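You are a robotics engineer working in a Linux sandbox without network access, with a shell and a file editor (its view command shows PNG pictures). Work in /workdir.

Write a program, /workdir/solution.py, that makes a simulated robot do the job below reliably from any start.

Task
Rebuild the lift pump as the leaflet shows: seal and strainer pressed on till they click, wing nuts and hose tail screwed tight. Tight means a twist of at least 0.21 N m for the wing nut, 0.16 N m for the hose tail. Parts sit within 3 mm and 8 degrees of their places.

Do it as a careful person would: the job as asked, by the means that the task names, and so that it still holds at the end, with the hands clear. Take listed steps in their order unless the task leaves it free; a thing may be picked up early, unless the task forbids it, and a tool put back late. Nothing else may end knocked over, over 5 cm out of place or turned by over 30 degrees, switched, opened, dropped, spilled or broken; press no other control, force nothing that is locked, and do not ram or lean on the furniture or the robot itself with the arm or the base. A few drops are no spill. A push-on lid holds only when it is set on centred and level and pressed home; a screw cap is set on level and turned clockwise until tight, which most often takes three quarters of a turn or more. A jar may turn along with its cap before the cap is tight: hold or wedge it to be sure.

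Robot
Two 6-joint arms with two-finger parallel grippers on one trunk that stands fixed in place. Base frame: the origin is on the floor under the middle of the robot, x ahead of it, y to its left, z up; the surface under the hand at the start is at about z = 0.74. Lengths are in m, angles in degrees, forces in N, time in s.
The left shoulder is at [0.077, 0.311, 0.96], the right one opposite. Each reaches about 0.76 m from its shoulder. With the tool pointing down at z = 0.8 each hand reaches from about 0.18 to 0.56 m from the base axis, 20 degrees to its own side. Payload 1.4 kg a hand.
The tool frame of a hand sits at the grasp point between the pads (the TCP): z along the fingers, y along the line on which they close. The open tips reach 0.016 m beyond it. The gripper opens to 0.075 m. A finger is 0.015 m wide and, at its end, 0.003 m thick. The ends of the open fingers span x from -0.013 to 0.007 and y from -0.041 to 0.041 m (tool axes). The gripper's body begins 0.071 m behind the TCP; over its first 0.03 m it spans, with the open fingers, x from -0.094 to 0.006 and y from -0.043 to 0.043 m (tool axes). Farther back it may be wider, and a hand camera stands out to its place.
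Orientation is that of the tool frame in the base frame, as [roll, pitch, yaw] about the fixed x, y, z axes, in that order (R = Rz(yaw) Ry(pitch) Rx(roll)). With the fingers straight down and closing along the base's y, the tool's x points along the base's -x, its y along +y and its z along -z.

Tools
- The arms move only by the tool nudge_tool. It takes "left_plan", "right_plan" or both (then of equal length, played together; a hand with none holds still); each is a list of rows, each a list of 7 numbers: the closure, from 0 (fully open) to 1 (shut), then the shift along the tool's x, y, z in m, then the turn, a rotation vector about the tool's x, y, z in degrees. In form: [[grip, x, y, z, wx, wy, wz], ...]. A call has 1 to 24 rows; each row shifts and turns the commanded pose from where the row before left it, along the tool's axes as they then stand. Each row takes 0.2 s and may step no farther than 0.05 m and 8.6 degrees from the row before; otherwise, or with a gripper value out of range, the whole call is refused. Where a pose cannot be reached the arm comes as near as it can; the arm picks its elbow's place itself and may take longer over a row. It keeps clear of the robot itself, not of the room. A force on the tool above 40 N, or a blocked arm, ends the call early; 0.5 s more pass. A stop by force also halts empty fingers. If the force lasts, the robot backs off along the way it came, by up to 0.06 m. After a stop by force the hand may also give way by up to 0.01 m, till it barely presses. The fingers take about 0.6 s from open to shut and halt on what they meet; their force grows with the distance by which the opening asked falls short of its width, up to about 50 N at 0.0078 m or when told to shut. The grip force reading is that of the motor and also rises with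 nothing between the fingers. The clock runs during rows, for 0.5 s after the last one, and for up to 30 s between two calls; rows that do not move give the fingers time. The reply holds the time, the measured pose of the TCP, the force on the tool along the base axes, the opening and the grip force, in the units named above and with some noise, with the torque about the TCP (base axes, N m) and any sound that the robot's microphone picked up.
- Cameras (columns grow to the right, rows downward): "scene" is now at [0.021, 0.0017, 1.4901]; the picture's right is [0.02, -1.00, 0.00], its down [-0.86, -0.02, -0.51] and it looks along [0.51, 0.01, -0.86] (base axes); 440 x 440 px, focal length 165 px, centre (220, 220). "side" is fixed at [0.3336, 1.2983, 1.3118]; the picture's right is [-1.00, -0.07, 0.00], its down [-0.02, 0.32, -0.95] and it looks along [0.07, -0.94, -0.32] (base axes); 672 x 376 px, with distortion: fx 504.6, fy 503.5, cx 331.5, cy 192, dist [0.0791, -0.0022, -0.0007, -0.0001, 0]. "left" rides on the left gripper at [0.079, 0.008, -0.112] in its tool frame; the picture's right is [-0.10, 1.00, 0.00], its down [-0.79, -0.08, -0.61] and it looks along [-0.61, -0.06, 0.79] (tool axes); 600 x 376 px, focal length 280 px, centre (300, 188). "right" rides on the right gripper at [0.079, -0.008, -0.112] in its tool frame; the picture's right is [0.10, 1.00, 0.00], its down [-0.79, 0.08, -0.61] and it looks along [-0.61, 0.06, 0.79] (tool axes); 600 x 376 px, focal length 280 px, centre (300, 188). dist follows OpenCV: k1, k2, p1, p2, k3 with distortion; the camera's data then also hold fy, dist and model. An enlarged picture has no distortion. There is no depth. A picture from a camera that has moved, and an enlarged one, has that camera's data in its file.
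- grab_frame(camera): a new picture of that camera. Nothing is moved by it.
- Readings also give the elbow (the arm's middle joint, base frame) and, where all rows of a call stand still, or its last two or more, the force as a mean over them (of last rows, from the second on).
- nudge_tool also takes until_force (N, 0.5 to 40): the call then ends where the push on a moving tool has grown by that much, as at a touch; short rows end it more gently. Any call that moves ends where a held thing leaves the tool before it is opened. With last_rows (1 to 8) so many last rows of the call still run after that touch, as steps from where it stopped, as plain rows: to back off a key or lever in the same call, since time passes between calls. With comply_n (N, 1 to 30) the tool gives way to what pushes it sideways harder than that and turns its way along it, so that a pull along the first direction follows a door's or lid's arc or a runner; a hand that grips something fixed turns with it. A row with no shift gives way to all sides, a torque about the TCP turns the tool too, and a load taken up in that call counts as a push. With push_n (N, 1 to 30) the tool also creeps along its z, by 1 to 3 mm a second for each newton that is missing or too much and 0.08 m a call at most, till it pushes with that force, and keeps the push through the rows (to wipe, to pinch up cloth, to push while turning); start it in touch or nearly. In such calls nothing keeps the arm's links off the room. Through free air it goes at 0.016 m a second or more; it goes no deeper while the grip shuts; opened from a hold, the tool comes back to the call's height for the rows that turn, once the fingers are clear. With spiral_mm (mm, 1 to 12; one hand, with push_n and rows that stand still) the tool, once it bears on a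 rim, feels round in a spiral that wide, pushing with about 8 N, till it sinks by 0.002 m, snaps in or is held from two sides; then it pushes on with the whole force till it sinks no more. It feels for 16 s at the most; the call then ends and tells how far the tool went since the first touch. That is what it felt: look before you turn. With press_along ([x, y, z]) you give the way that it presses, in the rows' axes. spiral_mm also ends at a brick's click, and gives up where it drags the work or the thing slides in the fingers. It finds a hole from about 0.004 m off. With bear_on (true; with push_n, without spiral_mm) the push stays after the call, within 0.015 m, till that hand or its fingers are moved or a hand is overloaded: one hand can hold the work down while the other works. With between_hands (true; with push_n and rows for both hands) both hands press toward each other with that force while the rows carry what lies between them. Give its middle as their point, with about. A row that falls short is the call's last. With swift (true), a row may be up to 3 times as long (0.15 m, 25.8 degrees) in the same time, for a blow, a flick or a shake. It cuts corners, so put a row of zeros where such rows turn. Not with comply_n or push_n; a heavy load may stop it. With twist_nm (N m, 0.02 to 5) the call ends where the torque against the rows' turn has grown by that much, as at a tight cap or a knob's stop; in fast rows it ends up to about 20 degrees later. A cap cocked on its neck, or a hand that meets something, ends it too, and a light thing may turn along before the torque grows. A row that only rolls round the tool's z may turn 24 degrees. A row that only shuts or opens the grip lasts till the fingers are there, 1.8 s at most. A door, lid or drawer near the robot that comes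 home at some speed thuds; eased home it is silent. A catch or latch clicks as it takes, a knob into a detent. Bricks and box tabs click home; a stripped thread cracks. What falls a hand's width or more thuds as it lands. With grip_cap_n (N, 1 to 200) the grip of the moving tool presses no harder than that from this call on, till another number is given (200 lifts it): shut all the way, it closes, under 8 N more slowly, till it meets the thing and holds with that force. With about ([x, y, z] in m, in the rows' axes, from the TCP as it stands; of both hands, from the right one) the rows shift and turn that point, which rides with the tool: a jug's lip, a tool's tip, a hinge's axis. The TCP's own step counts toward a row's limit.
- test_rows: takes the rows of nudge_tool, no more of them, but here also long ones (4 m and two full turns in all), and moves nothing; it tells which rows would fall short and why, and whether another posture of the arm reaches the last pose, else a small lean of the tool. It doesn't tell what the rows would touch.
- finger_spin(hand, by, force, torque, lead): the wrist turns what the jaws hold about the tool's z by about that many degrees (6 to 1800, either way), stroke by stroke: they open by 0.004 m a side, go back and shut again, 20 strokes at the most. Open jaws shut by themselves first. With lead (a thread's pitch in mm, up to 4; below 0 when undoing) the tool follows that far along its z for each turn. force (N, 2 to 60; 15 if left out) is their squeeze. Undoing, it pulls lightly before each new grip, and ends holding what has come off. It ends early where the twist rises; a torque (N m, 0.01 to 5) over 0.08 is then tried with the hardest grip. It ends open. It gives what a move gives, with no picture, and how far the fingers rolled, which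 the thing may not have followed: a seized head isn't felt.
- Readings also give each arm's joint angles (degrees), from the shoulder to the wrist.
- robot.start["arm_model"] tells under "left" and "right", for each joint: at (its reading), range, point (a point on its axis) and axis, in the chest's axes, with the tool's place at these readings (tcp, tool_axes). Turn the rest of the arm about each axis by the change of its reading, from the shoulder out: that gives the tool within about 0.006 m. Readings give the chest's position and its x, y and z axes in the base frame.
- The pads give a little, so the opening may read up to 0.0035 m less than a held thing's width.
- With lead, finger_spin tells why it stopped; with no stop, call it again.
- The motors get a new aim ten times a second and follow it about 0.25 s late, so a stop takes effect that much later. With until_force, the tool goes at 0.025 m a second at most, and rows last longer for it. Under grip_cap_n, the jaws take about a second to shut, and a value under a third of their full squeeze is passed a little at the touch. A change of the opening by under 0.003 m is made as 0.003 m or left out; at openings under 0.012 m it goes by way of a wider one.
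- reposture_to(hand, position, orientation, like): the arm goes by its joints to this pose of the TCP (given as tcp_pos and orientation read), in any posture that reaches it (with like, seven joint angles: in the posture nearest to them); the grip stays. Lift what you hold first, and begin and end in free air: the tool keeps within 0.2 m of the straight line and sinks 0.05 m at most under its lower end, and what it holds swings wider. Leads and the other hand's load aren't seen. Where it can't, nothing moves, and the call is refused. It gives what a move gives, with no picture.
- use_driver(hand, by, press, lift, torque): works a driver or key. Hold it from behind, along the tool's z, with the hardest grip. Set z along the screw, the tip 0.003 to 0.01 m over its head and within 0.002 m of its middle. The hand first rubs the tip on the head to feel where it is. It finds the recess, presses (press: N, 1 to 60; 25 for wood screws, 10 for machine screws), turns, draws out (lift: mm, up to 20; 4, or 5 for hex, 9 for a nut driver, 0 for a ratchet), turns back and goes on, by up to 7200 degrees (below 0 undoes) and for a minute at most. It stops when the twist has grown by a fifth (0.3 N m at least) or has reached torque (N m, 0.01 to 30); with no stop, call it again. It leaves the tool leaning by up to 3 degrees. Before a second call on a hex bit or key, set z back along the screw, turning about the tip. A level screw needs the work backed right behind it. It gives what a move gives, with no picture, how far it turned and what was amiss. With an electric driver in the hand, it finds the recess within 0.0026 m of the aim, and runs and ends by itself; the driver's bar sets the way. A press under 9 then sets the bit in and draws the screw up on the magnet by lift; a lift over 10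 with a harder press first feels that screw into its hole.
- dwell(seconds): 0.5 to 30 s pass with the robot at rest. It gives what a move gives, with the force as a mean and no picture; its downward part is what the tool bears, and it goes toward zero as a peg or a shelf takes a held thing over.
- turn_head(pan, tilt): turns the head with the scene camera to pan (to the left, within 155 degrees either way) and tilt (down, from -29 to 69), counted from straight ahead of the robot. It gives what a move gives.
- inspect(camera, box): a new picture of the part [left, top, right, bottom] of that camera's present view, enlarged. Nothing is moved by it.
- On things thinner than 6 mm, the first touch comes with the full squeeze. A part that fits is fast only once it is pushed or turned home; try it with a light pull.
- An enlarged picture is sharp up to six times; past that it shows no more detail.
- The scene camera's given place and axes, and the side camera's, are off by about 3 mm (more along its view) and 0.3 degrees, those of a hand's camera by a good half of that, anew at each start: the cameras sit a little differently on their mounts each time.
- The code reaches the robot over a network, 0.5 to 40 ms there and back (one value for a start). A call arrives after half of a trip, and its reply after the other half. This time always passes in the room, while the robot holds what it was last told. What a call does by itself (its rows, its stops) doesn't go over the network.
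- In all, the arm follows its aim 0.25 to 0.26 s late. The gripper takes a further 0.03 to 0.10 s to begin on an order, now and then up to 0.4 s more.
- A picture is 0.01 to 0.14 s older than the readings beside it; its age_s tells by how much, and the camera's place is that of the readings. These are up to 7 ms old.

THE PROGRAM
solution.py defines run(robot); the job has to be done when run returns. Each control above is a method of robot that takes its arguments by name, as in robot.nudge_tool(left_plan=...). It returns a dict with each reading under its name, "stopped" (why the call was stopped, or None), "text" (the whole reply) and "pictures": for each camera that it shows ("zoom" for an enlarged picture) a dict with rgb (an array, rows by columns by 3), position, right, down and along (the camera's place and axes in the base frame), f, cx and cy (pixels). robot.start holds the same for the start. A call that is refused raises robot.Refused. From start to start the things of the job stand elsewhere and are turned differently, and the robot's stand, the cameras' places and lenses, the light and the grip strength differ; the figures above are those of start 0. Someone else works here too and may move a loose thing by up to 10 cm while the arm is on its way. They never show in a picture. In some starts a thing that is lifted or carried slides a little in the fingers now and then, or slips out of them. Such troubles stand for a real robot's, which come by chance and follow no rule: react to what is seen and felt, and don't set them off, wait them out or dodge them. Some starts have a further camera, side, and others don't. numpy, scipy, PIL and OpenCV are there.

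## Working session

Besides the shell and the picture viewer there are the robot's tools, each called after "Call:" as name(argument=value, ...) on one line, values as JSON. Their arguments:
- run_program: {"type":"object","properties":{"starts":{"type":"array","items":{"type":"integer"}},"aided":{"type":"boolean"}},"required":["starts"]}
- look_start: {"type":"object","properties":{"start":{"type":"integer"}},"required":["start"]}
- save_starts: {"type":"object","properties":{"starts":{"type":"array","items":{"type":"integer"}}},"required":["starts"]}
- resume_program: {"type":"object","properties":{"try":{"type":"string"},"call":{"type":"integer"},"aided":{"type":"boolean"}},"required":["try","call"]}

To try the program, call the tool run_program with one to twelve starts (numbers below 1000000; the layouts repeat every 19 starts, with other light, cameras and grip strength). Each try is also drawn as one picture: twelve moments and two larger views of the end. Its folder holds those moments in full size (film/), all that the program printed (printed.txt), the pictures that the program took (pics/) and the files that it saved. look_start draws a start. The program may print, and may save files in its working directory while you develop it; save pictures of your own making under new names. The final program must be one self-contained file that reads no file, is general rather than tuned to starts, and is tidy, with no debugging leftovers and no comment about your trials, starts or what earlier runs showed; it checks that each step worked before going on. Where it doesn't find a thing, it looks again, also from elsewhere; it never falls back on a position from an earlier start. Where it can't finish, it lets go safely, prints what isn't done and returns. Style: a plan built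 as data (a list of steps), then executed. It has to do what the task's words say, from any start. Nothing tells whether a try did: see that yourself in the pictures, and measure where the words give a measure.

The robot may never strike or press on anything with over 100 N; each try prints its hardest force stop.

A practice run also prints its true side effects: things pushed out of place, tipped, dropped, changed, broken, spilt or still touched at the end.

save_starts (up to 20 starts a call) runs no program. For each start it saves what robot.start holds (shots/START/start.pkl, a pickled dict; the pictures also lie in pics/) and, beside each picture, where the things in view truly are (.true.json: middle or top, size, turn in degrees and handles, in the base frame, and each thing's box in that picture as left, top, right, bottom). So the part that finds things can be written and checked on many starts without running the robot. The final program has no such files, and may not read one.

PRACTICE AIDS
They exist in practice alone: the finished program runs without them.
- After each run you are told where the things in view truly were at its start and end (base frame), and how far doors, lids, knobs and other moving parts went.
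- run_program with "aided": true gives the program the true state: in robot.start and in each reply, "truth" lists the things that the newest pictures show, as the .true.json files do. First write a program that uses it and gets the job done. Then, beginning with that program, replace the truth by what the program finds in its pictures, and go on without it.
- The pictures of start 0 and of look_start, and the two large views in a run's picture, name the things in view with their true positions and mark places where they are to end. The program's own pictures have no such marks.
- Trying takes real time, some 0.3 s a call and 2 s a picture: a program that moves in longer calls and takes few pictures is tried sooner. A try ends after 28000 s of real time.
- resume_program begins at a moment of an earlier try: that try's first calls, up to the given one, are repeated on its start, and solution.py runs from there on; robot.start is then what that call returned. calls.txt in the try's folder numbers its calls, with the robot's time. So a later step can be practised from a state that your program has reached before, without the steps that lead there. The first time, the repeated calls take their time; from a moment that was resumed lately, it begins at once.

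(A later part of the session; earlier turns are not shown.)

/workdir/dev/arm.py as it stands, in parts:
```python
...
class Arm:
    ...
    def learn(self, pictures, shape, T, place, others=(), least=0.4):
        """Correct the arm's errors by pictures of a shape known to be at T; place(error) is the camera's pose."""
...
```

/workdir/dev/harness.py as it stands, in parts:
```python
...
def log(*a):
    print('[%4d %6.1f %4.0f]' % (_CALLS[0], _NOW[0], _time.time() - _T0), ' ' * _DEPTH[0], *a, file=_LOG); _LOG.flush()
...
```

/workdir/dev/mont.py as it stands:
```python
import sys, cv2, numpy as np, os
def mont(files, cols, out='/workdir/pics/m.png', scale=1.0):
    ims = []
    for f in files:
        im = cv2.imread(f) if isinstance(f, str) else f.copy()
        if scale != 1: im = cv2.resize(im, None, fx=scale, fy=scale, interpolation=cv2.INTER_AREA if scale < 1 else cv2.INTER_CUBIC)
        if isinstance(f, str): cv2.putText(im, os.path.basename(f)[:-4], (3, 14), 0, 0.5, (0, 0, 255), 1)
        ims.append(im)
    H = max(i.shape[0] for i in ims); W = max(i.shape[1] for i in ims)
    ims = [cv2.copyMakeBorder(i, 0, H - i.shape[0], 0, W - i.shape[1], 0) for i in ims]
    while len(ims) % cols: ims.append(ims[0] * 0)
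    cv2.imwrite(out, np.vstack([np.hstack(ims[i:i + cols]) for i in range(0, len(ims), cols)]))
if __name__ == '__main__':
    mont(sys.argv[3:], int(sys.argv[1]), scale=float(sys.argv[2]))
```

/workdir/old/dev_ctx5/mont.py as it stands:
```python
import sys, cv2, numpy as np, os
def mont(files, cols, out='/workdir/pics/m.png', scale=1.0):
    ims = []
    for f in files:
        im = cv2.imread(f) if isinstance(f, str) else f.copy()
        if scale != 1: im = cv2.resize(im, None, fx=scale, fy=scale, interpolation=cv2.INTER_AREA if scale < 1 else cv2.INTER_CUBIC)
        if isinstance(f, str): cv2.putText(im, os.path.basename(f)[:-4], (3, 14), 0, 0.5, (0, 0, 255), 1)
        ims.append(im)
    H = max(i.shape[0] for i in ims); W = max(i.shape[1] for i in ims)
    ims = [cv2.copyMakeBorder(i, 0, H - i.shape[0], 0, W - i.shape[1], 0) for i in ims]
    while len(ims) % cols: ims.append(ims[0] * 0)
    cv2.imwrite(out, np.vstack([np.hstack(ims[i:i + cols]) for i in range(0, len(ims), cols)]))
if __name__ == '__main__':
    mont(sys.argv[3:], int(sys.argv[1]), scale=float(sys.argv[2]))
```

Call:
run_program(starts=[6,11,1,17], aided=true)

```text
start 6: the program ran to its end; ended at 1012 s after 726 calls; force stops 1, the hardest at 40 N; side effects: none; picture: runs/028_start6/film.png
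truly, at the start (base frame, m): pump impeller middle [0.32, 0.2, 0.769], turned -90.0 degrees; pump gasket middle [0.43, 0.184, 0.764], turned -90.0 degrees; pump cover middle [0.354, -0.285, 0.762], turned -161.0 degrees; valve poppet middle [0.412, 0.297, 0.773], turned -99.0 degrees; shaft seal middle [0.32, 0.135, 0.765], turned -90.0 degrees; wing nut middle [0.507, 0.136, 0.761], turned 90.0 degrees; wing nut middle [0.533, -0.108, 0.749], turned -89.0 degrees; wing nut middle [0.233, -0.224, 0.747], turned -63.0 degrees; inlet strainer middle [0.239, -0.072, 0.751], turned -6.0 degrees; hose tail middle [0.488, 0.271, 0.772], turned -66.0 degrees; pump motor middle [0.395, 0.03, 0.797], turned -90.0 degrees; lift pump kit board middle [0.395, 0.02, 0.753], turned -90.0 degrees; lift pump leaflet middle [0.666, 0.012, 0.873], turned -91.0 degrees; orange t-shirt middle [0.534, -0.422, 0.777], its own corners (two of the hem, then the upper outer ends) [[0.462, -0.421, 0.741], [0.533, -0.408, 0.742], [0.586, -0.511, 0.741], [0.485, -0.348, 0.742]], the middle of its top edge [0.623, -0.433, 0.745], 18% lying open
truly, at the end (base frame, m): pump impeller middle [0.395, 0.02, 0.826], turned -91.0 degrees; pump gasket middle [0.395, 0.01, 0.822], turned -90.0 degrees; pump cover middle [0.395, 0.01, 0.836], turned -90.0 degrees; valve poppet middle [0.395, 0.083, 0.833], turned -120.0 degrees; shaft seal middle [0.395, 0.02, 0.814], turned -98.0 degrees; wing nut middle [0.357, 0.042, 0.84], turned 130.0 degrees; wing nut middle [0.395, -0.024, 0.84], turned 30.0 degrees; wing nut middle [0.433, 0.042, 0.84], turned -41.0 degrees; inlet strainer middle [0.395, 0.021, 0.849], turned 12.0 degrees; hose tail middle [0.395, 0.082, 0.848], turned 10.0 degrees;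 orange t-shirt middle [0.534, -0.422, 0.777], its own corners (two of the hem, then the upper outer ends) [[0.462, -0.421, 0.741], [0.533, -0.408, 0.742], [0.586, -0.511, 0.741], [0.485, -0.348, 0.742]], the middle of its top edge [0.623, -0.433, 0.745], 18% lying open; pump motor middle [0.395, 0.03, 0.797], turned -90.0 degrees; lift pump kit board middle [0.395, 0.02, 0.753], turned -90.0 degrees
Trouble: the wing nut is not where it was
Trouble: the fingers missed the wing nut
Trouble: the wing nut is not where it was
The pump is rebuilt.

start 11: the program ran to its end; ended at 1114 s after 822 calls; force stops 0; side effects: none; picture: runs/028_start11/film.png
truly, at the start (base frame, m): pump impeller middle [0.37, 0.2, 0.769], turned -90.0 degrees; pump gasket middle [0.48, 0.184, 0.764], turned -90.0 degrees; pump cover middle [0.295, -0.2, 0.761], turned -174.0 degrees; valve poppet middle [0.553, 0.34, 0.747], turned -7.0 degrees; shaft seal middle [0.37, 0.135, 0.765], turned -90.0 degrees; wing nut middle [0.428, -0.106, 0.761], turned -109.0 degrees; wing nut middle [0.472, -0.266, 0.761], turned -38.0 degrees; wing nut middle [0.323, -0.05, 0.761], turned 23.0 degrees; inlet strainer middle [0.557, -0.058, 0.765], turned 73.0 degrees; hose tail middle [0.339, 0.279, 0.772], turned -145.0 degrees; pump motor middle [0.445, 0.03, 0.797], turned -90.0 degrees; lift pump kit board middle [0.445, 0.02, 0.753], turned -90.0 degrees; orange t-shirt middle [0.584, -0.422, 0.777], its own corners (two of the hem, then the upper outer ends) [[0.512, -0.421, 0.741], [0.583, -0.408, 0.742], [0.636, -0.511, 0.741], [0.535, -0.348, 0.742]], the middle of its top edge [0.673, -0.433, 0.745], 18% lying open; lift pump leaflet middle [0.713, -0.011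, 0.873], turned -92.0 degrees
truly, at the end (base frame, m): pump impeller middle [0.445, 0.02, 0.826], turned -93.0 degrees; pump gasket middle [0.445, 0.009, 0.822], turned -90.0 degrees; pump cover middle [0.436, 0.025, 0.836], turned 150.0 degrees; valve poppet middle [0.445, 0.082, 0.833], turned -139.0 degrees; shaft seal middle [0.445, 0.02, 0.814], turned -109.0 degrees; wing nut middle [0.407, 0.042, 0.84], turned -60.0 degrees; wing nut middle [0.445, -0.024, 0.84], turned -75.0 degrees; wing nut middle [0.483, 0.042, 0.84], turned -66.0 degrees; inlet strainer middle [0.445, 0.019, 0.849], turned 78.0 degrees; hose tail middle [0.445, 0.082, 0.848], turned -75.0 degrees; orange t-shirt middle [0.584, -0.422, 0.777], its own corners (two of the hem, then the upper outer ends) [[0.512, -0.421, 0.741], [0.583, -0.408, 0.742], [0.636, -0.511, 0.741], [0.535, -0.348, 0.742]], the middle of its top edge [0.673, -0.433, 0.745], 18% lying open; pump motor middle [0.445, 0.03, 0.797], turned -90.0 degrees; lift pump kit board middle [0.445, 0.02, 0.753], turned -90.0 degrees
Trouble: the wing nut is not where it was
Trouble: stopped in row 1 (left hand): the held thing left the tool; the commanded pose is now the measured one
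Trouble: the poppet is not home
The pump is rebuilt.

start 1: the program ran to its end; ended at 472 s after 381 calls; force stops 0; side effects: none; picture: runs/028_start1/film.png
truly, at the start (base frame, m): pump impeller middle [0.42, 0.25, 0.769], turned -90.0 degrees; pump gasket middle [0.53, 0.234, 0.764], turned -90.0 degrees; pump cover middle [0.593, -0.157, 0.766], turned -10.0 degrees; valve poppet middle [0.61, 0.358, 0.773], turned 148.0 degrees; shaft seal middle [0.42, 0.185, 0.765], turned -90.0 degrees; wing nut middle [0.493, -0.103, 0.761], turned -164.0 degrees; wing nut middle [0.323, 0.01, 0.747], turned -26.0 degrees; wing nut middle [0.402, -0.111, 0.761], turned -21.0 degrees; inlet strainer middle [0.344, -0.129, 0.751], turned -68.0 degrees; hose tail middle [0.568, 0.312, 0.772], turned 95.0 degrees; pump motor middle [0.495, 0.08, 0.797], turned -90.0 degrees; lift pump kit board middle [0.495, 0.07, 0.753], turned -90.0 degrees
truly, at the end (base frame, m): pump impeller middle [0.495, 0.07, 0.826], turned -93.0 degrees; pump gasket middle [0.496, 0.06, 0.822], turned -90.0 degrees; pump cover middle [0.504, 0.076, 0.836], turned 30.0 degrees; valve poppet middle [0.61, 0.358, 0.773], turned 148.0 degrees; shaft seal middle [0.495, 0.07, 0.814], turned -79.0 degrees; wing nut middle [0.495, -0.102, 0.761], turned -164.0 degrees; wing nut middle [0.323, 0.01, 0.747], turned -26.0 degrees; wing nut middle [0.495, 0.026, 0.84], turned -68.0 degrees; inlet strainer middle [0.344, -0.129, 0.751], turned -68.0 degrees; hose tail middle [0.568, 0.312, 0.772], turned 95.0 degrees; orange t-shirt middle [0.634, -0.372, 0.777], its own corners (two of the hem, then the upper outer ends) [[0.563, -0.371, 0.741], [0.633, -0.358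, 0.742], [0.686, -0.461, 0.741], [0.585, -0.298, 0.742]], the middle of its top edge [0.723, -0.383, 0.745], 18% lying open; pump motor middle [0.495, 0.08, 0.797], turned -90.0 degrees; lift pump kit board middle [0.495, 0.07, 0.753], turned -90.0 degrees
Trouble: the fingertips do not reach the impeller
Trouble: stopped in row 1 (left hand): the held thing left the tool; the commanded pose is now the measured one
Trouble: a pose is out of reach
Trouble: a pose is out of reach
Not done: wing nut, wing nut, wing nut, strainer, poppet, hose tail

start 17: the program ran to its end; ended at 1295 s after 934 calls; force stops 0; side effects: none; picture: runs/028_start17/film.png
truly, at the start (base frame, m): pump impeller middle [0.32, 0.2, 0.769], turned -90.0 degrees; pump gasket middle [0.43, 0.184, 0.764], turned -90.0 degrees; pump cover middle [0.221, -0.244, 0.757], turned -147.0 degrees; valve poppet middle [0.441, 0.258, 0.773], turned -173.0 degrees; shaft seal middle [0.32, 0.135, 0.765], turned -90.0 degrees; wing nut middle [0.255, 0.07, 0.747], turned 94.0 degrees; wing nut middle [0.444, -0.066, 0.761], turned -30.0 degrees; wing nut middle [0.364, -0.297, 0.747], turned 0.0 degrees; inlet strainer middle [0.37, -0.099, 0.765], turned 98.0 degrees; hose tail middle [0.359, 0.355, 0.752], turned -100.0 degrees; pump motor middle [0.395, 0.03, 0.797], turned -90.0 degrees; lift pump kit board middle [0.395, 0.02, 0.753], turned -90.0 degrees; orange t-shirt middle [0.534, -0.422, 0.777], its own corners (two of the hem, then the upper outer ends) [[0.462, -0.421, 0.741], [0.533, -0.408, 0.742], [0.586, -0.511, 0.741], [0.485, -0.348, 0.742]], the middle of its top edge [0.623, -0.433, 0.745], 18% lying open; lift pump leaflet middle [0.671, -0.027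, 0.873], turned -80.0 degrees
truly, at the end (base frame, m): pump impeller middle [0.395, 0.02, 0.826], turned -91.0 degrees; pump gasket middle [0.395, 0.009, 0.822], turned -90.0 degrees; pump cover middle [0.386, 0.026, 0.836], turned 149.0 degrees; shaft seal middle [0.395, 0.02, 0.814], turned -100.0 degrees; wing nut middle [0.357, 0.042, 0.84], turned 47.0 degrees; wing nut middle [0.433, 0.042, 0.84], turned -47.0 degrees; wing nut middle [0.395, -0.024, 0.84], turned -51.0 degrees; inlet strainer middle [0.395, 0.02, 0.849], turned 117.0 degrees; hose tail middle [0.395, 0.082, 0.848], turned 91.0 degrees; orange t-shirt middle [0.534, -0.422, 0.777], its own corners (two of the hem, then the upper outer ends) [[0.462, -0.421, 0.741], [0.533, -0.408, 0.742], [0.586, -0.511, 0.741], [0.485, -0.348, 0.742]], the middle of its top edge [0.623, -0.433, 0.745], 18% lying open; pump motor middle [0.395, 0.03, 0.797], turned -90.0 degrees; lift pump kit board middle [0.395, 0.02, 0.753], turned -90.0 degrees
Trouble: the wing nut is not where it was
Trouble: the wing nut is not where it was
Trouble: stopped in row 14 (left hand): the held thing left the tool; the commanded pose is now the measured one
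Trouble: stopped in row 14 (left hand): the held thing left the tool; the commanded pose is now the measured one
The pump is rebuilt.
```

```bash
cd /workdir; cp -r dev old/dev_ctx7a; wc -l runs/028_*/log.txt; tail -1 runs/028_*/log.txt; grep -v "travel\|learn.*True" runs/028_start6/log.txt | cut -c1-210 | sed -n 1,130p
```

```text
   290 runs/028_start1/log.txt
   610 runs/028_start11/log.txt
   668 runs/028_start17/log.txt
   547 runs/028_start6/log.txt
  2115 total
[  10    5.5   58]  SURVEY board [396.83  20.89 754.  ] -0.2 o001_survey
[  10    5.5   58]       cover mid [ 365.6 -281.1  762.1] tilt 18 yaw 49
[  10    5.5   58]       gasket mid [432.8 196.2 763.7] tilt 0 yaw -0
[  10    5.5   58]       impeller mid [325.4 203.4 761.5] tilt 0 yaw 1
[  10    5.5   58]       strainer mid [240.4 -70.8 751. ] tilt 0 yaw 2
[  10    5.5   58]       hose tail mid [499.4 276.8 759.7] tilt 1 yaw -3
[  10    5.5   58]       poppet mid [414.9 298.4 773. ] tilt 1 yaw 3
[  10    5.5   58]       seal mid [322.  136.3 764.7] tilt 0 yaw -2
[  10    5.5   58]       wing nut mid [ 234.8 -223.3  746.4] tilt 94 yaw -63
[  10    5.5   58]       wing nut mid [512.5 137.4 757.1] tilt 89 yaw 89
[  10    5.5   58]       wing nut mid [ 534.7 -107.1  749.9] tilt 3 yaw 91
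[  10    5.5   58]      runners-up [('impeller', array([516., 145., 760.])), ('impeller', array([ 229., -227.,  747.]))]
[  39   57.2  100]  STEP 0 seal again 0
[  39   57.2  100]   LOCATE seal
[  42   61.0  106]    sight True seal mid [322.1 136.5 765.1] tilt 0 yaw -19 moved [  0.07   0.13   0.38   0.09   0.04 -16.85] ['0.59/0.67/1.15', '0.65/0.66/1.19'] [([320.0, 135.0, 765.0], -90.0, 0)] o003_sight
[  42   61.0  106]   choose ('left', 'p [319.7 138.1 777.5] yaw -34 tilt 10 side 0', 'w 20/36', array([-1,  0, 11]), 'direct', '', 'c2 0.6s')
[  46   70.5  113]   sight True seal mid [322.2 136.4 765.1] tilt 0 yaw -19 moved [ 0.08 -0.07 -0.01  0.04  0.05  0.15] ['0.40/0.70/1.02']  o004_sightseal
[  46   70.5  113]   choose ('left', 'p [319.8 138.  777.5] yaw -34 tilt 10 side 0', 'w 20/36', array([-1,  0, 11]), 'direct', '', 'c2 0.1s')
[  46   70.5  113]   TAKE seal mid [322.2 136.4 765.1] tilt 0 yaw -19
[  49   73.2  116]    sight True seal mid [322.5 137.3 764.8] tilt 0 yaw -15 moved [ 0.35  0.92 -0.29 -0.07  0.14  3.48] ['0.61/0.63/1.10']  o005_sightseal
[  50   74.2  117]    grip left 0.0 -> 18.7
[  52   75.5  119]    held True seal 0.50 [-0.66 -0.12  1.03  0.19 -0.36 -0.06] open 18.7 world seal mid [321.3 136.  804.3] tilt 0 yaw -34 [([319.0, 135.0, 805.0], -90.0, 0)] o006_heldseal
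[  52   75.5  119]   PUT ON
[  55   78.0  123]    held True seal 0.46 [ 0.01 -0.    0.01  0.04  0.04  0.  ] open 18.7 world seal mid [396.7  20.8 859.5] tilt 0 yaw -42  o007_heldseal
[  58   79.3  126]    held True seal 0.46 [-0.07 -0.    0.1  -0.01 -0.07  0.01] open 18.7 world seal mid [396.7  20.8 845.7] tilt 0 yaw -42  o008_heldseal
[  60   82.6  129]    settle [ 0.34  0.43  0.76 -0.09 -0.05  0.11] tries 2
[  61   84.1  131]    feel_in True [ 0.1   0.25 -0.16] calls 1 F [2.8, -3.5, 3.8]
[  66   87.9  138]   on seat seal True 0.49 [ 0.01  0.15  1.36 -0.4  -0.32  1.95] 1.1] yaw -42 tilt 9 side 0 [([395.0, 20.0, 815.0], -98.0, 0)] o009_seat
[  66   87.9  138]   PRESS 27
[  68   90.6  140]    grip left 12.0 -> 11.7
[  71   93.7  142]    settle [-0.55 -0.07  0.41 -0.05 -0.18  0.21] tries 2
[  72   95.5  143]    feel_in True [-0.45  0.25 -5.98] calls 1 F [-5.6, 4.1, -0.5]
[  76   99.6  151]        <nudge_tool {}> heard: snap
[  79  103.2  156]   pressed snap
[  81  103.2  157]   on seat seal True 0.54 [-0.08  0.07  0.5  -0.21 -0.37  1.56] 8] yaw -40 tilt 15 side -1 [([395.0, 20.0, 814.0], -98.0, 0)] o010_seat
[  81  103.2  157]  STEP 1 impeller again 0
[  81  103.2  157]   LOCATE impeller
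[  85  106.2  162]    sight True impeller mid [324.6 200.1 762.1] tilt 1 yaw 0 moved [-0.77 -3.28  0.54 -0.06 -0.71 -1.02] ['0.24/0.86/1.10', '0.24/0.86/1.11'] [([320.0, 200.0, 769.0], -90.0, 0)] o011_sightimpe
[  85  106.2  163]   choose ('left', 'p [322.8 201.7 780.4] yaw -45 tilt 11 side 1', 'w 16/32', array([ 0. ,  0. , 12.5]), 'direct', '', 'c2 1.1s')
[  88  112.0  168]   sight True impeller mid [325.3 198.2 763.1] tilt 1 yaw 1 moved [ 0.72 -1.99  1.08 -0.57 -0.07  0.28] ['0.22/0.87/1.02']  o012_sightimpeller
[  88  112.0  168]   choose ('left', 'p [323.4 199.9 781.4] yaw -44 tilt 11 side 0', 'w 16/32', array([ 0. ,  0. , 12.5]), 'direct', '', 'c2 0.0s')
[  88  112.0  168]   TAKE impeller mid [325.3 198.2 763.1] tilt 1 yaw 1
[  91  114.6  171]    sight False impeller mid [325.3 198.2 763.1] tilt 1 yaw 1 moved [0. 0. 0. 0. 0. 0.] ['0.20/0.81/0.81']  o013_sightimpeller
[  93  116.6  175]    grip left 0.0 -> 14.5
[  95  117.9  177]    held True impeller 0.38 [ 4.3  -0.08  0.36 -0.32  1.21 -2.57] open 14.5 world impeller mid [322.3 199.6 807.2] tilt 0 yaw 3 [([320.0, 199.0, 807.0], -89.0, 0)] o014_heldimpeller
[  95  117.9  177]   PUT ON
[  98  120.8  183]    held True impeller 0.46 [ 0.14  0.   -0.25  0.33  0.19  1.34] open 14.5 world impeller mid [399.   23.5 860.5] tilt 1 yaw -1  o015_heldimpeller
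[ 101  122.3  185]    held True impeller 0.43 [ 0.06  0.03 -0.11 -0.34  0.   -0.89] open 14.5 world impeller mid [396.7  20.8 850.1] tilt 0 yaw 1  o016_heldimpeller
[ 102  124.2  188]    settle [-0.01  0.4  -0.87  0.14  0.18  0.18] tries 1
[ 103  125.5  190]    feel_in True [-0.25  0.82 -0.27] calls 1 F [2.8, -3.0, 3.1]
[ 108  129.0  197]   on seat impeller True 0.47 [-0.45  0.24 11.45 -0.76  0.08 -0.46] 5] yaw -48 tilt 11 side -0 [([395.0, 20.0, 837.0], -92.0, 1)] o017_seat
[ 108  129.0  197]   PRESS 27
[ 110  132.0  199]    grip left 9.0 -> 9.0
[ 112  133.6  201]    settle [-0.49 -0.18 -0.7   0.03  0.17  0.08] tries 1
[ 113  134.7  203]    feel_in True [-0.66 -0.67 -2.1 ] calls 1 F [-0.9, 0.5, 1.5]
[ 118  139.7  214]        <nudge_tool {}> stopped in row 2 (left hand): the force on the tool passed its limit at 40 N (the readings are from after the stop); the commanded pose is now the measured one
[ 118  139.7  214]    !! run Stopped stopped in row 2 (left hand): the force on the tool passed its limit at 40 N (the readings are from after the stop); the commanded pose is now the measured one
[ 122  143.6  219]   pressed 
[ 124  143.6  220]   on seat impeller True 0.49 [ 0.04  0.07  0.36  0.04 -0.17  0.68] 7] yaw -39 tilt 15 side -0 [([395.0, 20.0, 826.0], -91.0, 0)] o018_seat
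[ 124  143.6  220]  STEP 2 gasket again 0
[ 124  143.6  220]   LOCATE gasket
[ 128  146.4  224]    sight True gasket mid [432.4 195.6 763.9] tilt 0 yaw -0 moved [-0.46 -0.57  0.16  0.01 -0.16  0.02] ['0.67/0.78/0.87', '0.67/0.78/0.88'] [([430.0, 184.0, 764.0], -90.0, 0)] o019_sightgaske
[ 128  146.4  225]   choose ('left', 'p [392.4 218.8 777.4] yaw -30 tilt 10 side 0', 'w 16/32', array([ 0. ,  0. , 12.5]), 'direct', '', 'c2 0.5s')
[ 131  150.4  228]   sight True gasket mid [432.9 195.4 764.1] tilt 0 yaw -0 moved [ 0.52 -0.22  0.22 -0.17 -0.08  0.  ] ['0.72/0.67/0.78']  o020_sightgasket
[ 131  150.4  228]   choose ('left', 'p [392.9 218.6 777.5] yaw -30 tilt 10 side 0', 'w 16/32', array([ 0. ,  0. , 12.5]), 'direct', '', 'c2 0.1s')
[ 131  150.4  228]   TAKE gasket mid [432.9 195.4 764.1] tilt 0 yaw -0
[ 134  153.1  230]    sight True gasket mid [431.9 195.2 763.9] tilt 0 yaw -0 moved [-0.99 -0.14 -0.22  0.    0.33 -0.16] ['0.59/0.64/0.61']  o021_sightgasket
[ 135  154.1  232]    grip left 0.0 -> 13.0
[ 137  155.4  234]    held True gasket 0.70 [-1.12 -0.16 -1.03  0.15 -0.2   0.02] open 13.0 world gasket mid [432.1 195.5 802.9] tilt 0 yaw -120 [([429.0, 183.0, 803.0], -90.0, 1)] o022_heldgasket
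[ 137  155.4  234]   PUT ON
[ 140  158.0  240]    held True gasket 0.58 [-0.08  0.    0.04 -0.04  0.09  0.03] open 13.0 world gasket mid [397.2  21.6 863.1] tilt 0 yaw -120  o023_heldgasket
[ 143  159.4  243]    held True gasket 0.58 [ 0.03  0.02 -0.02  0.11 -0.15 -0.01] open 13.0 world gasket mid [395.8  21.  850.1] tilt 0 yaw -120  o024_heldgasket
[ 145  162.8  249]    settle [-0.1   0.36  0.25  0.22  0.15  0.11] tries 2
[ 146  164.3  251]    feel_in True [ 0.53  0.32 -3.29] calls 1 F [-0.7, 0.5, 0.2]
[ 151  167.9  258]   on seat gasket True 0.65 [-0.34 -0.25  0.22  0.15 -0.03 -0.25] .3] yaw -30 tilt 9 side -0 [([395.0, 9.0, 822.0], -90.0, 0)] o025_seat
[ 151  167.9  258]  STEP 3 cover again 0
[ 151  167.9  258]   LOCATE cover
[ 155  173.5  264]    sight True cover mid [ 365.3 -281.   763.3] tilt 18 yaw 49 moved [-0.32  0.04  1.1  -0.12  0.06  0.18] ['0.60/0.81/0.79', '0.41/0.76/0.58'] [([354.0, -285.0, 762.0], -161.0, 18)] o026_sigh
[ 155  173.5  264]   choose ('right', 'p [ 363.7 -281.9  780.1] yaw -71 tilt 3 side 6', 'w 28/44', array([-1,  0, 11]), 'direct', '', 'c3 0.4s')
[ 158  179.2  268]   sight True cover mid [ 366.4 -280.8  763.4] tilt 18 yaw 49 moved [ 1.07  0.24  0.13 -0.18  0.16 -0.08] ['0.52/0.73/0.63']  o027_sightcover
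[ 158  179.2  268]   choose ('right', 'p [ 364.8 -281.6  780.2] yaw -71 tilt 3 side 6', 'w 28/44', array([-1,  0, 11]), 'direct', '', 'c3 0.0s')
[ 158  179.2  268]   TAKE cover mid [ 366.4 -280.8  763.4] tilt 18 yaw 49
[ 161  181.9  271]    sight True cover mid [ 366.6 -281.5  763.6] tilt 18 yaw 49 moved [ 0.25 -0.69  0.18  0.06 -0.27 -0.05] ['0.49/0.59/0.50']  o028_sightcover
[ 162  183.0  275]    grip right 0.0 -> 26.6
[ 164  184.3  278]    held True cover 0.49 [-0.8   0.04 -0.7  -0.67 -0.32 -2.2 ] open 26.6 world cover mid [ 366.9 -282.7  802.8] tilt 17 yaw -67 [([355.0, -287.0, 800.0], -159.0, 18)] o029_heldcover
[ 164  184.3  278]   PUT ON
[ 167  188.0  284]    held True cover 0.55 [ 0.04  0.01 -0.21 -0.35  0.12 -0.24] open 26.6 world cover mid [397.6  18.7 872.2] tilt 0 yaw 0  o030_heldcover
[ 170  189.5  288]    held True cover 0.55 [ 0.04 -0.01  0.02  0.11  0.1   0.02] open 26.6 world cover mid [396.4  20.7 858.9] tilt 0 yaw -0  o031_heldcover
[ 173  194.5  294]    settle [-0.07 -0.51  0.12 -0.14 -0.02  0.14] tries 3
[ 174  196.0  297]    feel_in True [ 0.02 -0.3  -4.47] calls 1 F [0.1, 0.3, 0.0]
[ 179  199.6  306]   on seat cover True 0.62 [-0.31 -0.15  0.22  0.07 -0.27  0.26] .4] yaw -3 tilt 20 side -0 [([394.0, 9.0, 836.0], -90.0, 0)] o032_seat
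[ 179  199.6  306]  STEP 4 wing nut again 0
[ 179  199.6  306]   LOCATE wing nut
[ 184  203.7  311]    sight True wing nut mid [ 234.2 -223.1  746.9] tilt 90 yaw -63 moved [-0.5   0.19 -0.11  4.5   6.81  0.11] ['0.38/0.78/0.69', '0.47/0.76/0.76'] [([507.0, 138.0, 761.0], 91.0, 90), ([533.0,
[ 184  203.7  311]   choose ('right', 'p [ 232.3 -225.9  760.4] yaw 27 tilt -0 side 7', 'w 29/45', array([ 0. ,  0. , 13.5]), 'detour', '', 'c37 0.2s')
[ 187  207.0  313]   sight True wing nut mid [ 234.1 -223.1  747.2] tilt 89 yaw -63 moved [-0.2   0.01  0.23 -1.87 -0.64  0.34] ['0.38/0.72/0.66']  o034_sightwingnut
[ 187  207.0  314]   choose ('right', 'p [ 234.6 -224.1  760.2] yaw 27 tilt -1 side 5', 'w 29/45', array([ 3,  0, 13]), 'detour', '', 'c35 0.1s')
[ 187  207.0  314]   TAKE wing nut mid [ 234.1 -223.1  747.2] tilt 89 yaw -63
[ 190  209.8  316]    sight True wing nut mid [ 234.5 -223.2  747.2] tilt 90 yaw -62 moved [ 0.41 -0.02  0.02 -5.35 -2.93  0.4 ] ['0.50/0.67/0.76']  o035_sightwingnut
[ 192  212.1  318]    grip right 0.0 -> 28.4
[ 194  213.4  320]    held True wing nut 0.35 [-1.59  0.35 -1.02  1.8   2.01 -0.95] open 28.4 world wing nut mid [ 237.5 -222.5  786.8] tilt 88 yaw -62 [([507.0, 138.0, 761.0], 91.0, 90), ([533.0, -108.0, 749.0
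[ 194  213.4  320]   SET DOWN
[ 201  222.8  339]   set down wing nut mid [ 375. -125.  761.] tilt 90 yaw -76
[ 201  222.8  339]   LOCATE wing nut
[ 206  225.6  343]    sight True wing nut mid [ 374.2 -124.2  760.9] tilt 90 yaw -75 moved [-0.84  0.97 -0.12  2.97  0.72  1.13] ['0.23/0.64/0.49', '0.28/0.64/0.52'] [([507.0, 138.0, 761.0], 91.0, 90), ([533.0,
[ 206  225.6  343]   choose ('right', 'p [ 363.6 -127.7  771.5] yaw 15 tilt 50 side 3', 'w 29/45', array([ 3,  0, 13]), 'detour', '', 'c23 0.1s')
[ 209  230.0  347]   sight False wing nut mid [ 374.2 -124.2  760.9] tilt 90 yaw -75 moved [0. 0. 0. 0. 0. 0.] ['0.17/0.30/0.14']  o038_sightwingnut
[ 210  230.0  348]   sight False wing nut mid [ 374.2 -124.2  760.9] tilt 90 yaw -75 moved [0. 0. 0. 0. 0. 0.] ['0.18/0.32/0.16', '0.22/0.29/0.21'] [([507.0, 138.0, 761.0], 91.0, 90), ([533.0, -108.0, 749.0], -
[ 210  230.0  348]  !! carry_out Trouble the wing nut is not where it was
[ 210  230.0  348]  RECOVER
[ 213  235.2  351]  STEP 4 wing nut again 1
[ 216  238.3  355]   on seat wing nut False 0.15 [ 0.28 -0.35 -1.14  3.09 -0.38 59.1 ] 3.7] yaw 39 tilt 20 side 0 [] o040_seat
[ 216  238.3  355]   LOCATE wing nut
[ 220  240.9  359]    sight True wing nut mid [ 374.4 -123.3  760.5] tilt 93 yaw -74 moved [ 0.14  1.    0.12 -2.2  -3.37  0.32] ['0.23/0.66/0.42', '0.25/0.64/0.50'] [([507.0, 138.0, 761.0], 91.0, 90), ([533.0,
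[ 220  240.9  359]   choose ('left', 'p [ 366.7 -125.4  771.9] yaw -164 tilt -23 side -0', 'w 29/45', array([ 0. ,  0. , 12.5]), 'detour', '', 'c26 0.1s')
[ 225  252.2  367]   sight True wing nut mid [ 372.9 -123.4  761.1] tilt 87 yaw -76 moved [-1.45 -0.39 -0.33 -0.37  5.48 -1.4 ] ['0.30/0.77/0.60']  o042_sightwingnut
[ 225  252.2  367]   choose ('left', 'p [ 364.3 -125.8  772.4] yaw -166 tilt -27 side -1', 'w 29/45', array([ 0. ,  0. , 12.5]), 'detour', '', 'c25 0.1s')
[ 225  252.2  367]   TAKE wing nut mid [ 372.9 -123.4  761.1] tilt 87 yaw -76
[ 228  255.0  370]    sight True wing nut mid [ 373.1 -123.9  759.7] tilt 91 yaw -77 moved [ 0.31 -0.67 -0.82 -4.3  -4.48 -1.09] ['0.36/0.78/0.65']  o043_sightwingnut
[ 230  256.9  375]    grip left 0.0 -> 0.0
[ 230  256.9  375]   !! take Trouble the fingers missed the wing nut
[ 230  256.9  375]  RECOVER
[ 235  266.5  383]  STEP 4 wing nut again 2
[ 238  269.6  387]   on seat wing nut False 0.15 [ 0.33 -0.48 -0.51  2.75  0.1  49.93] .9] yaw 39 tilt 20 side -0 [] o044_seat
[ 238  269.6  387]   LOCATE wing nut
[ 242  272.2  391]    sight False wing nut mid [ 373.1 -123.9  759.7] tilt 91 yaw -77 moved [0. 0. 0. 0. 0. 0.] ['0.00/0.00/-0.21', '0.18/0.17/0.10'] [([507.0, 138.0, 761.0], 91.0, 90), ([533.0, -108.0, 749.0],
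[ 247  280.0  401]    sight True wing nut mid [509.1 139.4 760.6] tilt 92 yaw 91 moved [ -3.38   1.75   4.09 -17.25   3.18   1.44] ['0.39/0.67/0.54', '0.40/0.67/0.54'] [([507.0, 138.0, 761.0], 91.0, 90), ([533.
[ 247  280.0  401]   choose ('left', 'p [509.1 141.  773.8] yaw -84 tilt 20 side -0', 'w 21/37', array([ 3,  0, 13]), 'detour', 'rough', 'c34 0.3s')
[ 250  287.3  406]   sight True wing nut mid [508.6 138.8 761.3] tilt 94 yaw 90 moved [-0.54 -0.17  0.93  1.04  1.63 -2.25] ['0.38/0.74/0.56']  o047_sightwingnut
[ 250  287.3  407]   choose ('left', 'p [508.4 143.1 773. ] yaw -84 tilt 20 side -0', 'w 21/37', array([ 0. ,  0. , 12.5]), 'detour', 'rough', 'c34 0.3s')tail: option used in invalid context -- 1
```

View /workdir/runs/028_start6/film.png

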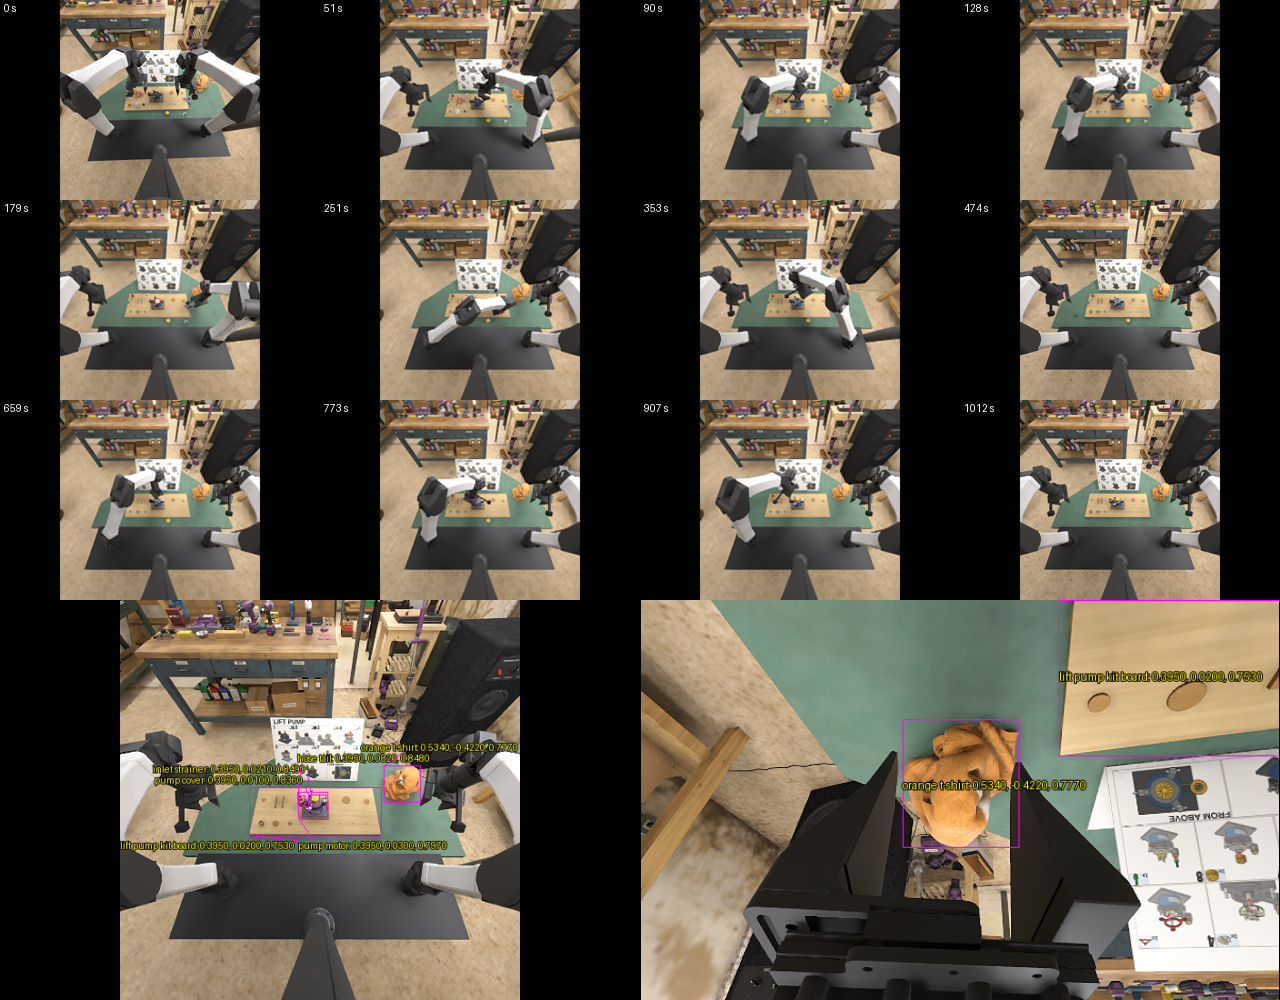

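```bash
cd /workdir; python3 dev/mont.py 3 1 runs/028_start6/o011_*.jpg runs/028_start6/o012_*.jpg runs/028_start6/o013_*.jpg runs/028_start6/o037_*.jpg runs/028_start6/o038_*.jpg runs/028_start6/o043_*.jpg; cat > lg.sh <<'E'
#!/bin/bash
# lg.sh run_dir from_call to_call [grep -v pattern]
awk -v a=$2 -v b=$3 '{n=substr($0,2,4)+0; if (n>=a && n<=b) print}' $1/log.txt | grep -v "${4:-travel\|learn.*True}" | sed -E 's/^\[ *([0-9]+) +[0-9.]+ +[0-9]+\]/\1/; s/\[\(\[.*\)\]//; s/  +/ /g; s/wing nut/nut/g; s/array//g; s/ o([0-9]+)_[a-z]*/ o\1/' | cut -c1-${W:-200}
E
chmod +x lg.sh; ./lg.sh runs/028_start6 250 400
```

```text
250 sight True nut mid [508.6 138.8 761.3] tilt 94 yaw 90 moved [-0.54 -0.17 0.93 1.04 1.63 -2.25] ['0.38/0.74/0.56'] o047
250 choose ('left', 'p [508.4 143.1 773. ] yaw -84 tilt 20 side -0', 'w 21/37', ([ 0. , 0. , 12.5]), 'detour', 'rough', 'c34 0.3s')
250 TAKE nut mid [508.6 138.8 761.3] tilt 94 yaw 90
253 sight True nut mid [508.4 138.6 760.5] tilt 94 yaw 89 moved [-0.2 -0.13 -0.8 -2.14 -0.04 -0.36] ['0.41/0.51/0.41'] o048
255 grip left 0.0 -> 13.6
257 held True nut 0.41 [-1.02 1.93 0.61 2.24 4.52 -2.63] open 13.6 world nut mid [508.4 138.9 797.7] tilt 98 yaw 93 o049
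257 SET DOWN
263 set down nut mid [350. -75. 761.] tilt 90 yaw 73
263 LOCATE nut
268 sight False nut mid [350. -75. 761.] tilt 90 yaw 73 moved [0. 0. 0. 0. 0. 0.] ['0.01/0.00/-0.19', '0.25/0.32/0.23'] o050
272 sight True nut mid [ 535.5 -107. 749.6] tilt 1 yaw -90 moved [ 0.36 -0.09 -0.29 -2.24 -4.48 179.13] ['0.36/0.41/0.40', '0.37/0.39/0.41'] o051
272 choose ('right', 'p [ 530.6 -107.2 760.5] yaw 0 tilt 20 side 1', 'w 29/45', ([-2, 0, 9]), 'direct', '', 'c1 0.1s')
275 sight True nut mid [ 535.1 -107.9 750. ] tilt 1 yaw -89 moved [-0.43 -1.03 0.33 -1.02 0.33 0.22] ['0.36/0.38/0.41'] o052
275 choose ('right', 'p [ 530.3 -107.9 760.9] yaw 1 tilt 19 side -0', 'w 29/45', ([-2, 0, 9]), 'direct', '', 'c1 0.1s')
275 TAKE nut mid [ 535.1 -107.9 750. ] tilt 1 yaw -89
278 sight True nut mid [ 535.4 -107.8 750.1] tilt 1 yaw -91 moved [ 0.6 0.09 0.09 0.31 -1.54 -1.95] ['0.44/0.29/0.43'] o053
280 grip right 0.0 -> 28.6
282 held True nut 0.46 [-0.92 0.11 -1.01 -1.17 -1.4 -2.72] open 28.6 world nut mid [ 534.3 -107. 787.5] tilt 1 yaw -86 o054
282 PUT ON
285 held True nut 0.40 [-0.07 0. 0.26 0.33 0.34 0.9 ] open 28.6 world nut mid [399.1 -26.6 868.1] tilt 0 yaw 56 o055
288 held True nut 0.42 [-0.07 -0.02 0.12 0.83 -0.1 1.96] open 28.6 world nut mid [397.6 -24.9 859.8] tilt 0 yaw 54 o056
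291 settle [ 0.57 0.16 1. 0.44 -0.28 -0.02] tries 3
292 feel_in True [-0.59 0.21 -1.6 ] calls 1 F [-5.2, -4.7, 1.5]
293 started p [401.1 -26.2 857. ] yaw 144 tilt 19 side -0 -> p [393.8 -18.6 856.1] yaw -70 tilt 20 side -0 z 82.6
297 on seat nut True 0.42 [ 0.18 -0.1 6.13 -0.09 0.35 20.35] 3] yaw -70 tilt 20 side -0 o057
297 SCREW
303 on seat nut True 0.42 [ 0. -0.1 6.16 -0.13 0.11 20.09] .3] yaw 150 tilt 15 side 0 o058
307 on seat nut True 0.35 [-0.03 -0.03 5.4 0.1 0.16 4.4 ] 2] yaw 150 tilt 15 side -0 o059
311 on seat nut True 0.36 [-0.08 -0.11 5.01 0.31 0.06 3.78] .1] yaw 150 tilt 15 side 0 o060
315 on seat nut True 0.39 [-0.04 0.08 4.4 0.29 0.21 4.19] .2] yaw 149 tilt 15 side 0 o061
319 on seat nut True 0.40 [-0.3 -0.62 3.56 0.54 0.08 4.96] .7] yaw 149 tilt 15 side 0 o062
320 <nudge_tool {'swift': True}> heard: thud
323 on seat nut True 0.39 [-0.16 -0.19 3.75 -0.03 0.17 6.34] .4] yaw 150 tilt 15 side 0 o063
327 on seat nut True 0.39 [-0.23 -0.18 3.46 0.28 0.1 2.63] .3] yaw 149 tilt 15 side 0 o064
331 on seat nut True 0.40 [-0.05 -0.1 2.33 -0.2 0.19 5.92] .5] yaw 149 tilt 15 side 0 o065
335 on seat nut True 0.33 [-0.11 -0.1 2.52 0.22 0.23 3.26] .6] yaw 149 tilt 15 side 0 o066
339 on seat nut True 0.36 [-0.14 -0.12 1.88 0.07 -0.06 4.73] .9] yaw 150 tilt 15 side 0 o067
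341 lag 0.44 twist 0.04 open 27.9
341 tighten False
344 on seat nut True 0.36 [-0.31 -0.14 1.21 0.83 -0.22 2.61] .7] yaw 150 tilt 15 side 0 o068
346 <nudge_tool {'twist_nm': 0.15, 'swift': True}> stopped in row 14 (right hand): the torque grew by the amount asked; the commanded pose is now the measured one
346 !! run Stopped stopped in row 14 (right hand): the torque grew by the amount asked; the commanded pose is now the measured one
347 lag 1.69 twist 0.08 open 27.9
348 lag 2.15 twist 0.25 open 27.9
349 lag 2.43 twist 0.37 open 27.9
350 lag 2.62 twist 0.28 open 27.9
351 lag 2.98 twist 0.38 open 27.9
352 lag 2.89 twist 0.49 open 27.9
353 lag 2.96 twist 0.46 open 27.9
354 lag 3.21 twist 0.40 open 27.9
355 lag 0.26 twist -0.06 open 27.9
356 lag 0.40 twist -0.04 open 42.0
357 tighten True
361 on seat nut True 0.48 [-0.03 -0.17 0.4 -0.38 -0.19 28.5 ] 6] yaw -47 tilt 14 side -0 o069
361 STEP 5 nut again 0
361 LOCATE nut
369 SURVEY board [396.83 20.89 754. ] -0.2 o070
369 strainer mid [240.5 -70.8 751. ] tilt 0 yaw -2
369 hose tail mid [491. 272. 771.8] tilt 0 yaw 6
369 poppet mid [414.9 298.4 773. ] tilt 1 yaw 10
369 nut mid [ 414.9 -101.1 759.6] tilt 117 yaw -111
369 nut mid [289.1 398.5 749.5] tilt 0 yaw 117
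369 runners-up []
374 sight True nut mid [ 410.9 -101.6 760.7] tilt 91 yaw -118 moved [-3.4 -1.92 -3.19 10.56 24.8 -6.83] ['0.15/0.59/0.36', '0.23/0.60/0.46'] o071
374 choose ('left', 'p [406.8 -99.2 773.9] yaw -28 tilt 21 side -1', 'w 29/45', ([ 3, 0, 13]), 'detour', '', 'c33 0.4s')
378 sight True nut mid [ 410.9 -100.9 760.7] tilt 90 yaw -118 moved [-0.03 0.79 -0.17 3.51 -1.25 0.2 ] ['0.36/0.55/0.54'] o072
378 choose ('right', 'p [406.4 -99.3 773.9] yaw -28 tilt 20 side 3', 'w 29/45', ([ 3, 0, 13]), 'detour', '', 'c34 0.4s')
382 sight True nut mid [ 410.4 -101.3 760.3] tilt 90 yaw -117 moved [-0.45 -0.33 -0.35 0.98 -0.37 0.69] ['0.26/0.57/0.45'] o073
382 choose ('right', 'p [ 405.8 -100. 773.6] yaw -27 tilt 20 side 4', 'w 29/45', ([ 3, 0, 13]), 'detour', '', 'c36 0.5s')
382 TAKE nut mid [ 410.4 -101.3 760.3] tilt 90 yaw -117
385 sight True nut mid [ 413.6 -102.6 759.1] tilt 92 yaw -119 moved [ 3.05 -1.59 -0.95 -2.86 -0.35 -1.73] ['0.23/0.47/0.36'] o074
387 grip right 0.0 -> 12.1
389 held False nut 0.06 [0. 0. 0. 0. 0. 0.] open 12.1 world nut mid [414.6 -99.6 798.8] tilt 90 yaw -117 o075
389 SET DOWN
396 set down nut mid [ 300. -125. 763.5] tilt 0 yaw 13
396 LOCATE nut
```

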